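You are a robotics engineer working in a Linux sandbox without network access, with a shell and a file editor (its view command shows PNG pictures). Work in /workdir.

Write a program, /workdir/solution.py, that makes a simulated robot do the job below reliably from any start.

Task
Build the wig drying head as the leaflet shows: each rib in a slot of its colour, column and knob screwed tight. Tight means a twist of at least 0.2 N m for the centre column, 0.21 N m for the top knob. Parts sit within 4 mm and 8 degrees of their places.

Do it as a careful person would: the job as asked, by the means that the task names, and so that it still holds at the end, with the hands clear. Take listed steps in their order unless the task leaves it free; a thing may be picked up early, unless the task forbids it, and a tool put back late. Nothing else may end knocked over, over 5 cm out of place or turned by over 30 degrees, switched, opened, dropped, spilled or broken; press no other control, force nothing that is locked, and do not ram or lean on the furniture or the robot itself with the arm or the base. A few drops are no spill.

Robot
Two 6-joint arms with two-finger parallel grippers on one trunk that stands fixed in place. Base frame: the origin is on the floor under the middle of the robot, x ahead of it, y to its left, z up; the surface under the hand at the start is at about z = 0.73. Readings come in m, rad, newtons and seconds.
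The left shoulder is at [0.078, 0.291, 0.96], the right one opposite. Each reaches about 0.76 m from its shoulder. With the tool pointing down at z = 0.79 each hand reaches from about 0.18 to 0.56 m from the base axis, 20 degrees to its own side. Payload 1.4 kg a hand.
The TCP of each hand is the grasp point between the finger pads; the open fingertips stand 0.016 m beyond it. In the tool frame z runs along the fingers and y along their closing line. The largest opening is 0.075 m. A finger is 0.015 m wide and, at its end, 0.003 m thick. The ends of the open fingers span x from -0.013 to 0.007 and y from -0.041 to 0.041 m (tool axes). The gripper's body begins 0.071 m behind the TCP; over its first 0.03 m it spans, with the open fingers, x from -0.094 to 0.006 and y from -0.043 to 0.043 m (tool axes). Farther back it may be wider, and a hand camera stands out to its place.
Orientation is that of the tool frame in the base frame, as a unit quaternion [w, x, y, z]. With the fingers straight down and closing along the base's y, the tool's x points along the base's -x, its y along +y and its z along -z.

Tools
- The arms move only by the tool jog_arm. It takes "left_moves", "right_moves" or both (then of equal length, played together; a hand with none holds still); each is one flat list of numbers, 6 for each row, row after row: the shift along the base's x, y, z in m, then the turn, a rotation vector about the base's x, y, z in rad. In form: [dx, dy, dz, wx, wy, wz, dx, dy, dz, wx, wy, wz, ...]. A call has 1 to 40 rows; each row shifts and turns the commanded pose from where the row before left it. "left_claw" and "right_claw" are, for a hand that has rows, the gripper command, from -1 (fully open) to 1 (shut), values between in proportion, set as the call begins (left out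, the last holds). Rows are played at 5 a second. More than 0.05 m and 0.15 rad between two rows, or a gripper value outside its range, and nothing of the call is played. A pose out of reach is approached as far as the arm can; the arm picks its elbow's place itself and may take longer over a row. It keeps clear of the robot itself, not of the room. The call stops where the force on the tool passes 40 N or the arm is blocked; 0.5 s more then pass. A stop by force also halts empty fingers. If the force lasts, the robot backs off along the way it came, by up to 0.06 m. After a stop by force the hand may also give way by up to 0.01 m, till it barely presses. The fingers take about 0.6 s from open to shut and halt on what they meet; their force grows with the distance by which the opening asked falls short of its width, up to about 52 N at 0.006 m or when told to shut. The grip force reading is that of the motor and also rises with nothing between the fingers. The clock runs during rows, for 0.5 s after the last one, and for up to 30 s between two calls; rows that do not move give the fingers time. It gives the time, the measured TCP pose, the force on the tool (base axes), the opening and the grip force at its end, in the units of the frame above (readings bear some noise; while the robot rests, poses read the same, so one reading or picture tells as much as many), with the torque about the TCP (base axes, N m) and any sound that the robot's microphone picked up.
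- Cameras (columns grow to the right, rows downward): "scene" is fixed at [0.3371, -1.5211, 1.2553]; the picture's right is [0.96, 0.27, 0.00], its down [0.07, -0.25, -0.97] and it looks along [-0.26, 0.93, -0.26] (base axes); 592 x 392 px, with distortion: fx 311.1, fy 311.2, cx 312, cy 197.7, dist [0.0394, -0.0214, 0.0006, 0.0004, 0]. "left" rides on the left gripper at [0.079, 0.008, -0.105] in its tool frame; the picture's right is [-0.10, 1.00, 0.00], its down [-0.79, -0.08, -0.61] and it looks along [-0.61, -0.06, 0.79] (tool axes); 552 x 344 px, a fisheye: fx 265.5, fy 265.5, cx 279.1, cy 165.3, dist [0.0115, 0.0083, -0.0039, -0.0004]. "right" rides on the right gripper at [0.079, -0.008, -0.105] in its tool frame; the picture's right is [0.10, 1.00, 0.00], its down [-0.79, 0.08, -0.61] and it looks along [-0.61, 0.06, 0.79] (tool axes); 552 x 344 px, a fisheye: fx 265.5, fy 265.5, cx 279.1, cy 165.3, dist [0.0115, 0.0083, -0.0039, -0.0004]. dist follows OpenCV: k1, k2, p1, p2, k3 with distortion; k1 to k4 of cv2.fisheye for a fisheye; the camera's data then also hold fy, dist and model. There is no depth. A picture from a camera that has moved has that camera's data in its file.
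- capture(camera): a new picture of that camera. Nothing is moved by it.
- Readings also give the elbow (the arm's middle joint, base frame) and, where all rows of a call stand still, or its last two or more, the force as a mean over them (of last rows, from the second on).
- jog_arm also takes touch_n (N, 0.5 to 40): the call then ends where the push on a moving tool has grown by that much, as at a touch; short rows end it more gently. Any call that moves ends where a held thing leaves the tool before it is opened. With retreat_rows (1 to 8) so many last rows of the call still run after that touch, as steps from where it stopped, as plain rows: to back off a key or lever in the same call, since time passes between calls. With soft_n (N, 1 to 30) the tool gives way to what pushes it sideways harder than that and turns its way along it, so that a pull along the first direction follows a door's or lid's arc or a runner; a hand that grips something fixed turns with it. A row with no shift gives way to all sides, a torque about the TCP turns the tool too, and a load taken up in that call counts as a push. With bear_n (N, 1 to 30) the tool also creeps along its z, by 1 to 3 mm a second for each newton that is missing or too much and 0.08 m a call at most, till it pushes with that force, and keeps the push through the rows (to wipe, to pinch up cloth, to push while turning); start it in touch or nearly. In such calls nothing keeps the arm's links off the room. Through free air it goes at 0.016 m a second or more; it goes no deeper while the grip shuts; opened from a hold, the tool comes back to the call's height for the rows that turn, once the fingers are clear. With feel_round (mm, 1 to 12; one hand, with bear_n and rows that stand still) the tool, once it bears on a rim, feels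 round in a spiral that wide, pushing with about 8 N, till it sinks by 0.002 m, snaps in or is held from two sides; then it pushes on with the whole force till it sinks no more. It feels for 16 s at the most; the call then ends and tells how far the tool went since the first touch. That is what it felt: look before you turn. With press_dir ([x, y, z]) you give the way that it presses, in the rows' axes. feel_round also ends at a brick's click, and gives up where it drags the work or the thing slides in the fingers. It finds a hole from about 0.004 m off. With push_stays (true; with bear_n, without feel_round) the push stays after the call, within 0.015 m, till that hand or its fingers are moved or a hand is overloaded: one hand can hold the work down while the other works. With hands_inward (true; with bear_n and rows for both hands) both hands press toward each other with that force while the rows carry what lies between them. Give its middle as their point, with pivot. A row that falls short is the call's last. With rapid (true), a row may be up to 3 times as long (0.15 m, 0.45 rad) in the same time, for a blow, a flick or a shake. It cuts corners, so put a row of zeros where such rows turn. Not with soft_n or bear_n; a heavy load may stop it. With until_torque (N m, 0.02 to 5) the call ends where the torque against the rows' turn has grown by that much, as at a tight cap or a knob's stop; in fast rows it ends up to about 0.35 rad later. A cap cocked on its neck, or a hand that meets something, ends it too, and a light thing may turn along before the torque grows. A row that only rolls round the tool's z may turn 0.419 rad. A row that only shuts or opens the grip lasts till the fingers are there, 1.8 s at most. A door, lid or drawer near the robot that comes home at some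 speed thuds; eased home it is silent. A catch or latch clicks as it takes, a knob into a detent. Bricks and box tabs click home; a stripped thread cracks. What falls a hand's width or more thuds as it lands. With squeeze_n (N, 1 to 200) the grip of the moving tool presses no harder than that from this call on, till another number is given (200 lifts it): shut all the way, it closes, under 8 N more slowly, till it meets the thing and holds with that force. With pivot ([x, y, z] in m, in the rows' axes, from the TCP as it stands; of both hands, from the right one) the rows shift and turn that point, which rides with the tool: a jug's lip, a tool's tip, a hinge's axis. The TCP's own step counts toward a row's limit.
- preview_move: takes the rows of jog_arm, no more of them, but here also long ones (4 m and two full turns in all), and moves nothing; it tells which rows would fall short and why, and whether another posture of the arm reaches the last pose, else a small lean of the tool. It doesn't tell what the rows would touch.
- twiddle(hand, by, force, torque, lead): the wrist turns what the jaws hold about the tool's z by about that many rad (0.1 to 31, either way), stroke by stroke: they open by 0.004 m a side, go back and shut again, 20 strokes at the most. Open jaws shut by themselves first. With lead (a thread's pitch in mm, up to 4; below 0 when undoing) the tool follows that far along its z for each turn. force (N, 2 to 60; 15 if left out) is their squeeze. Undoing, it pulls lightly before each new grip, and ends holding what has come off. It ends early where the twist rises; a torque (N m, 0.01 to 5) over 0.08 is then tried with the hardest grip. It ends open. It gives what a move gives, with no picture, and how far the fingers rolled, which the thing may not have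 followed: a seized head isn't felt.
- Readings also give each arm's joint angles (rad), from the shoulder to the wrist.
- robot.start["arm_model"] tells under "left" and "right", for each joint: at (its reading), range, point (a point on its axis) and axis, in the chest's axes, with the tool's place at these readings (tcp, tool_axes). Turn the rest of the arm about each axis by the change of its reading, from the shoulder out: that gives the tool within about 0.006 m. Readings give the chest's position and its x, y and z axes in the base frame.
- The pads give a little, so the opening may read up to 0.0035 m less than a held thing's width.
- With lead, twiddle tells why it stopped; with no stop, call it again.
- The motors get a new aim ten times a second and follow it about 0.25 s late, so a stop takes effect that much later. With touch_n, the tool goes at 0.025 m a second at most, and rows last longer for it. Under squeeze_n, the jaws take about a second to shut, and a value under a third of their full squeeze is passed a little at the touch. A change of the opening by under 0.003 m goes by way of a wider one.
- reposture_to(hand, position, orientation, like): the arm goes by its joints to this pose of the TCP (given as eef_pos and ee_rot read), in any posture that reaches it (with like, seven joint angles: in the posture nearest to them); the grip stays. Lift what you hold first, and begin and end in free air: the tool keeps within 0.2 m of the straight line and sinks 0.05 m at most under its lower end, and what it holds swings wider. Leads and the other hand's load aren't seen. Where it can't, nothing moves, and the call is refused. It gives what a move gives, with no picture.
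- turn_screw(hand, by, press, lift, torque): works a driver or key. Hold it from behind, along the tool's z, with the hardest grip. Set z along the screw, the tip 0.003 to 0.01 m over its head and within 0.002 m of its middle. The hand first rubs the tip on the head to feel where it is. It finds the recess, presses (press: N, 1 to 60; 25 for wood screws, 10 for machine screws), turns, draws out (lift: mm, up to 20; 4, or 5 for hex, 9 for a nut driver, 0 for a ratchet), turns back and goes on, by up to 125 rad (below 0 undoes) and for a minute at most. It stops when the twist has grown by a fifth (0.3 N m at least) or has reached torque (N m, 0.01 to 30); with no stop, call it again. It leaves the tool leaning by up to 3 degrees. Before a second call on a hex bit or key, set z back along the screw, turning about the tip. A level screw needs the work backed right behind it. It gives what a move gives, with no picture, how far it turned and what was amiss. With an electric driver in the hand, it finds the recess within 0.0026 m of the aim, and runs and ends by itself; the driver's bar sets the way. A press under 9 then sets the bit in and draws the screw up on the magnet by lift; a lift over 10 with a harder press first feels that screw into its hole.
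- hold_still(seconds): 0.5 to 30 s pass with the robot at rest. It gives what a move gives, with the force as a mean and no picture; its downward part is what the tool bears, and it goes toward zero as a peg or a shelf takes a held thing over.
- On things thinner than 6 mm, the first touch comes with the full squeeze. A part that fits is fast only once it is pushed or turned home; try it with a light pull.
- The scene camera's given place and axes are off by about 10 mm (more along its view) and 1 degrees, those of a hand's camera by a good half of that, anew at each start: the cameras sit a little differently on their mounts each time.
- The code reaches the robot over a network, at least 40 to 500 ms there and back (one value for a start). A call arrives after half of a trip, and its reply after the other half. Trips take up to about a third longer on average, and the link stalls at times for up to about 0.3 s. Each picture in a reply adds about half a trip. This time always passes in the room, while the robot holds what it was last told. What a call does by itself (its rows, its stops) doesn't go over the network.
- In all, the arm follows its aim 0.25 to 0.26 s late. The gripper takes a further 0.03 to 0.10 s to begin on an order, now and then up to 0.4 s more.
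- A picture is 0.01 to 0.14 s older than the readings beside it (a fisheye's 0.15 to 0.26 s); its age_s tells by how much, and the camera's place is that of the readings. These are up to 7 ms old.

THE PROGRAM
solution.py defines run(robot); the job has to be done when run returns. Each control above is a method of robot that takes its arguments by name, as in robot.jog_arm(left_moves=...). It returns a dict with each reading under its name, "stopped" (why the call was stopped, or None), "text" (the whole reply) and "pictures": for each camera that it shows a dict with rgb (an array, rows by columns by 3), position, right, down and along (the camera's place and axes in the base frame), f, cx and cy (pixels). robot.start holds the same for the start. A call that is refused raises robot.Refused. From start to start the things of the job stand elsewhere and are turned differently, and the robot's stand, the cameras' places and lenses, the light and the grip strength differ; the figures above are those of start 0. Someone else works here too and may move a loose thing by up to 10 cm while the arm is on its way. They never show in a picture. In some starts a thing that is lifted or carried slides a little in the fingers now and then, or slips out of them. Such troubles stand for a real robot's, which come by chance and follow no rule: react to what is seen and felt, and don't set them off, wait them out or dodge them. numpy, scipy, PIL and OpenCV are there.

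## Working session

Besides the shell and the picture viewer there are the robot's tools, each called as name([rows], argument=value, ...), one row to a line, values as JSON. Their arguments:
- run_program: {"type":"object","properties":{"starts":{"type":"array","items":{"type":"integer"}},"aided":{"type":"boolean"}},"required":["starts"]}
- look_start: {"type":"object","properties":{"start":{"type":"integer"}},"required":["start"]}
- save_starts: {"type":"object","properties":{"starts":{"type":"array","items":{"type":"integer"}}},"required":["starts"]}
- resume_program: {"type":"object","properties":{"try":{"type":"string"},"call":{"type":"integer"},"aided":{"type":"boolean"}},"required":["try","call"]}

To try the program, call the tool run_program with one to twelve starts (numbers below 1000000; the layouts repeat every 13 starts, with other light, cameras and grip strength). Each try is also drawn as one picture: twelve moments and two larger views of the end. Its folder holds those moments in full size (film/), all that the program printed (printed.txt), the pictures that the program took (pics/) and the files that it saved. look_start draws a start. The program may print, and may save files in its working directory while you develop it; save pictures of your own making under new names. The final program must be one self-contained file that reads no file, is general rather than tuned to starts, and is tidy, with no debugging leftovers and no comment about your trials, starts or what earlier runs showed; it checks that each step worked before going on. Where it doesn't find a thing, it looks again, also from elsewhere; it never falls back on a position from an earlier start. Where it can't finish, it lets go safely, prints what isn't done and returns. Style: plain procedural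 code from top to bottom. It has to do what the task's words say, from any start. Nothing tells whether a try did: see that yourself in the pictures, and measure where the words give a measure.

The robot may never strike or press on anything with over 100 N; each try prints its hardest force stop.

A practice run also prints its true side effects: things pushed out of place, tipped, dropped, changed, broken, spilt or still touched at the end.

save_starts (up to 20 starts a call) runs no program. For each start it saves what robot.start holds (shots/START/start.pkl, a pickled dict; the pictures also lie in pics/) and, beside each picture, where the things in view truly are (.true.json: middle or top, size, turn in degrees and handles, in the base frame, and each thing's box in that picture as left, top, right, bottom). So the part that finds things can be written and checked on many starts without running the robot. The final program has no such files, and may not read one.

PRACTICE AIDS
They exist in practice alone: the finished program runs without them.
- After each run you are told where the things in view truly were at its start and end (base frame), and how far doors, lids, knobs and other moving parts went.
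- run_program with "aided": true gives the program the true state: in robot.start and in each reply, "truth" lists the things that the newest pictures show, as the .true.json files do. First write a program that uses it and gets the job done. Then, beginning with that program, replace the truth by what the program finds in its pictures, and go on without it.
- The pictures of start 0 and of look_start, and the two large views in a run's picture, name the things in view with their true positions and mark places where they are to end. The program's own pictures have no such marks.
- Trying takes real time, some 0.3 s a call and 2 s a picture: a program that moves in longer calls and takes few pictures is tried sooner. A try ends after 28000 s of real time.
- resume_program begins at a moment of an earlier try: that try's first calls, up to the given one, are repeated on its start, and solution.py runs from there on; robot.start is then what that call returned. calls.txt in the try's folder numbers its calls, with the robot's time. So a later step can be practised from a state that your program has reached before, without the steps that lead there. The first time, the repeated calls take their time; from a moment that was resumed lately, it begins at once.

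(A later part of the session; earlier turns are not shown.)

View /workdir/v/a.png

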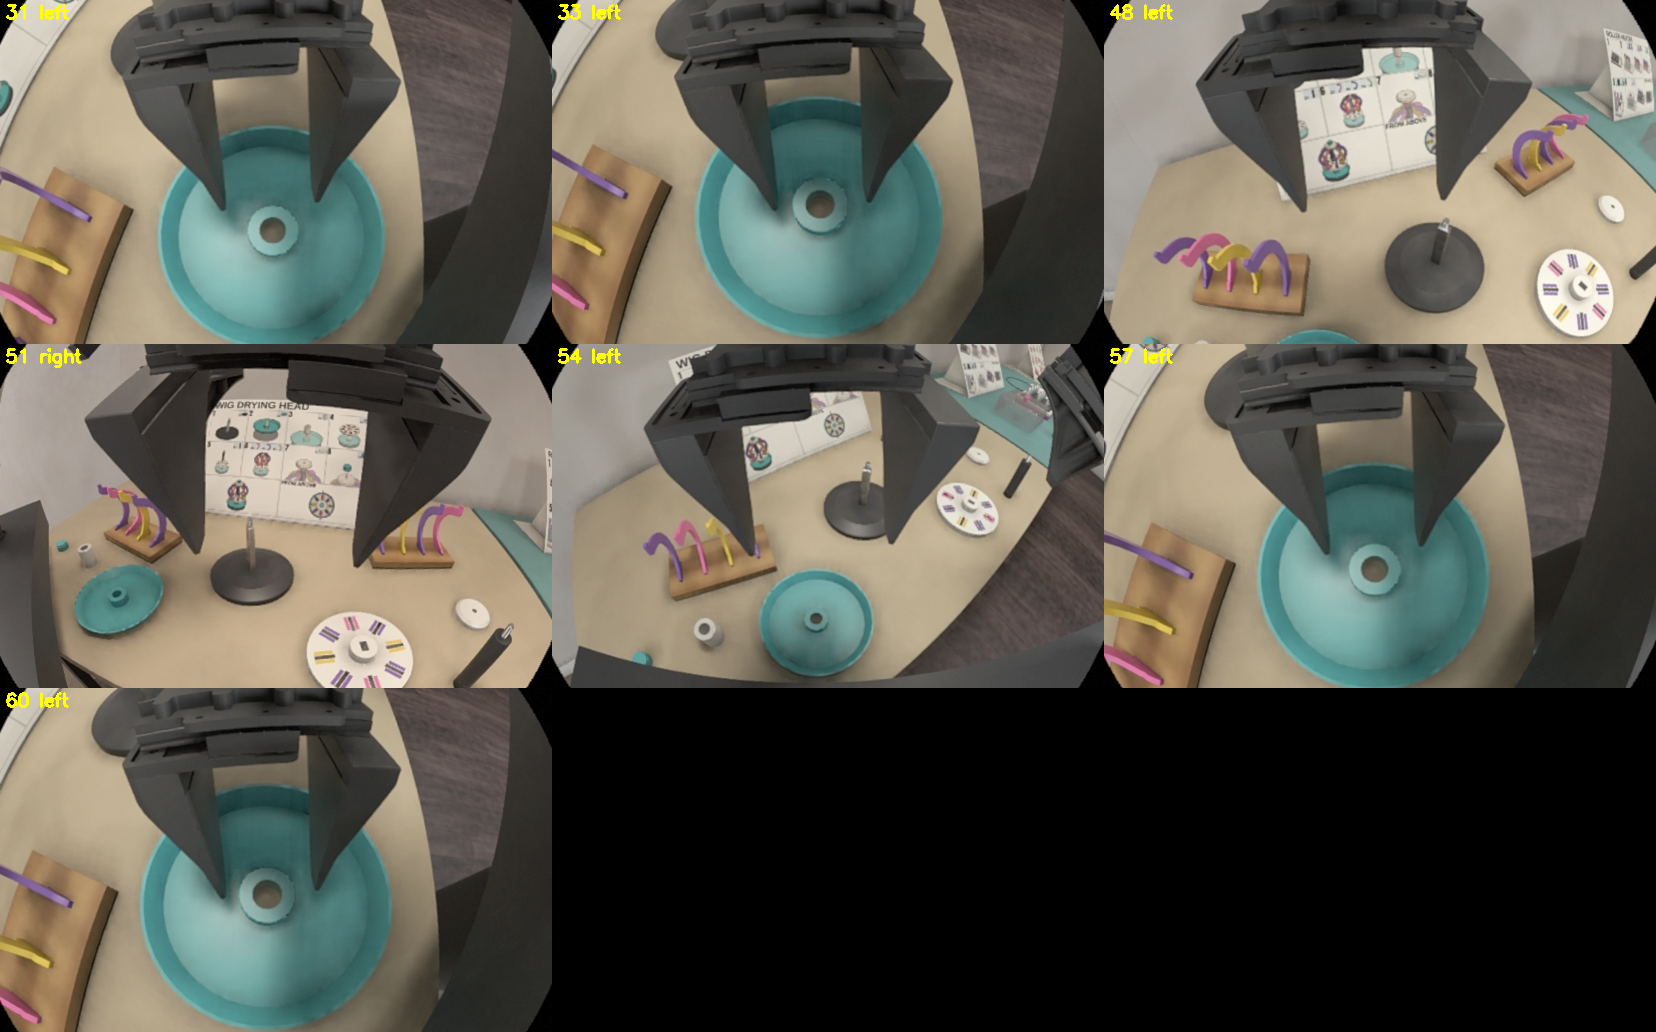

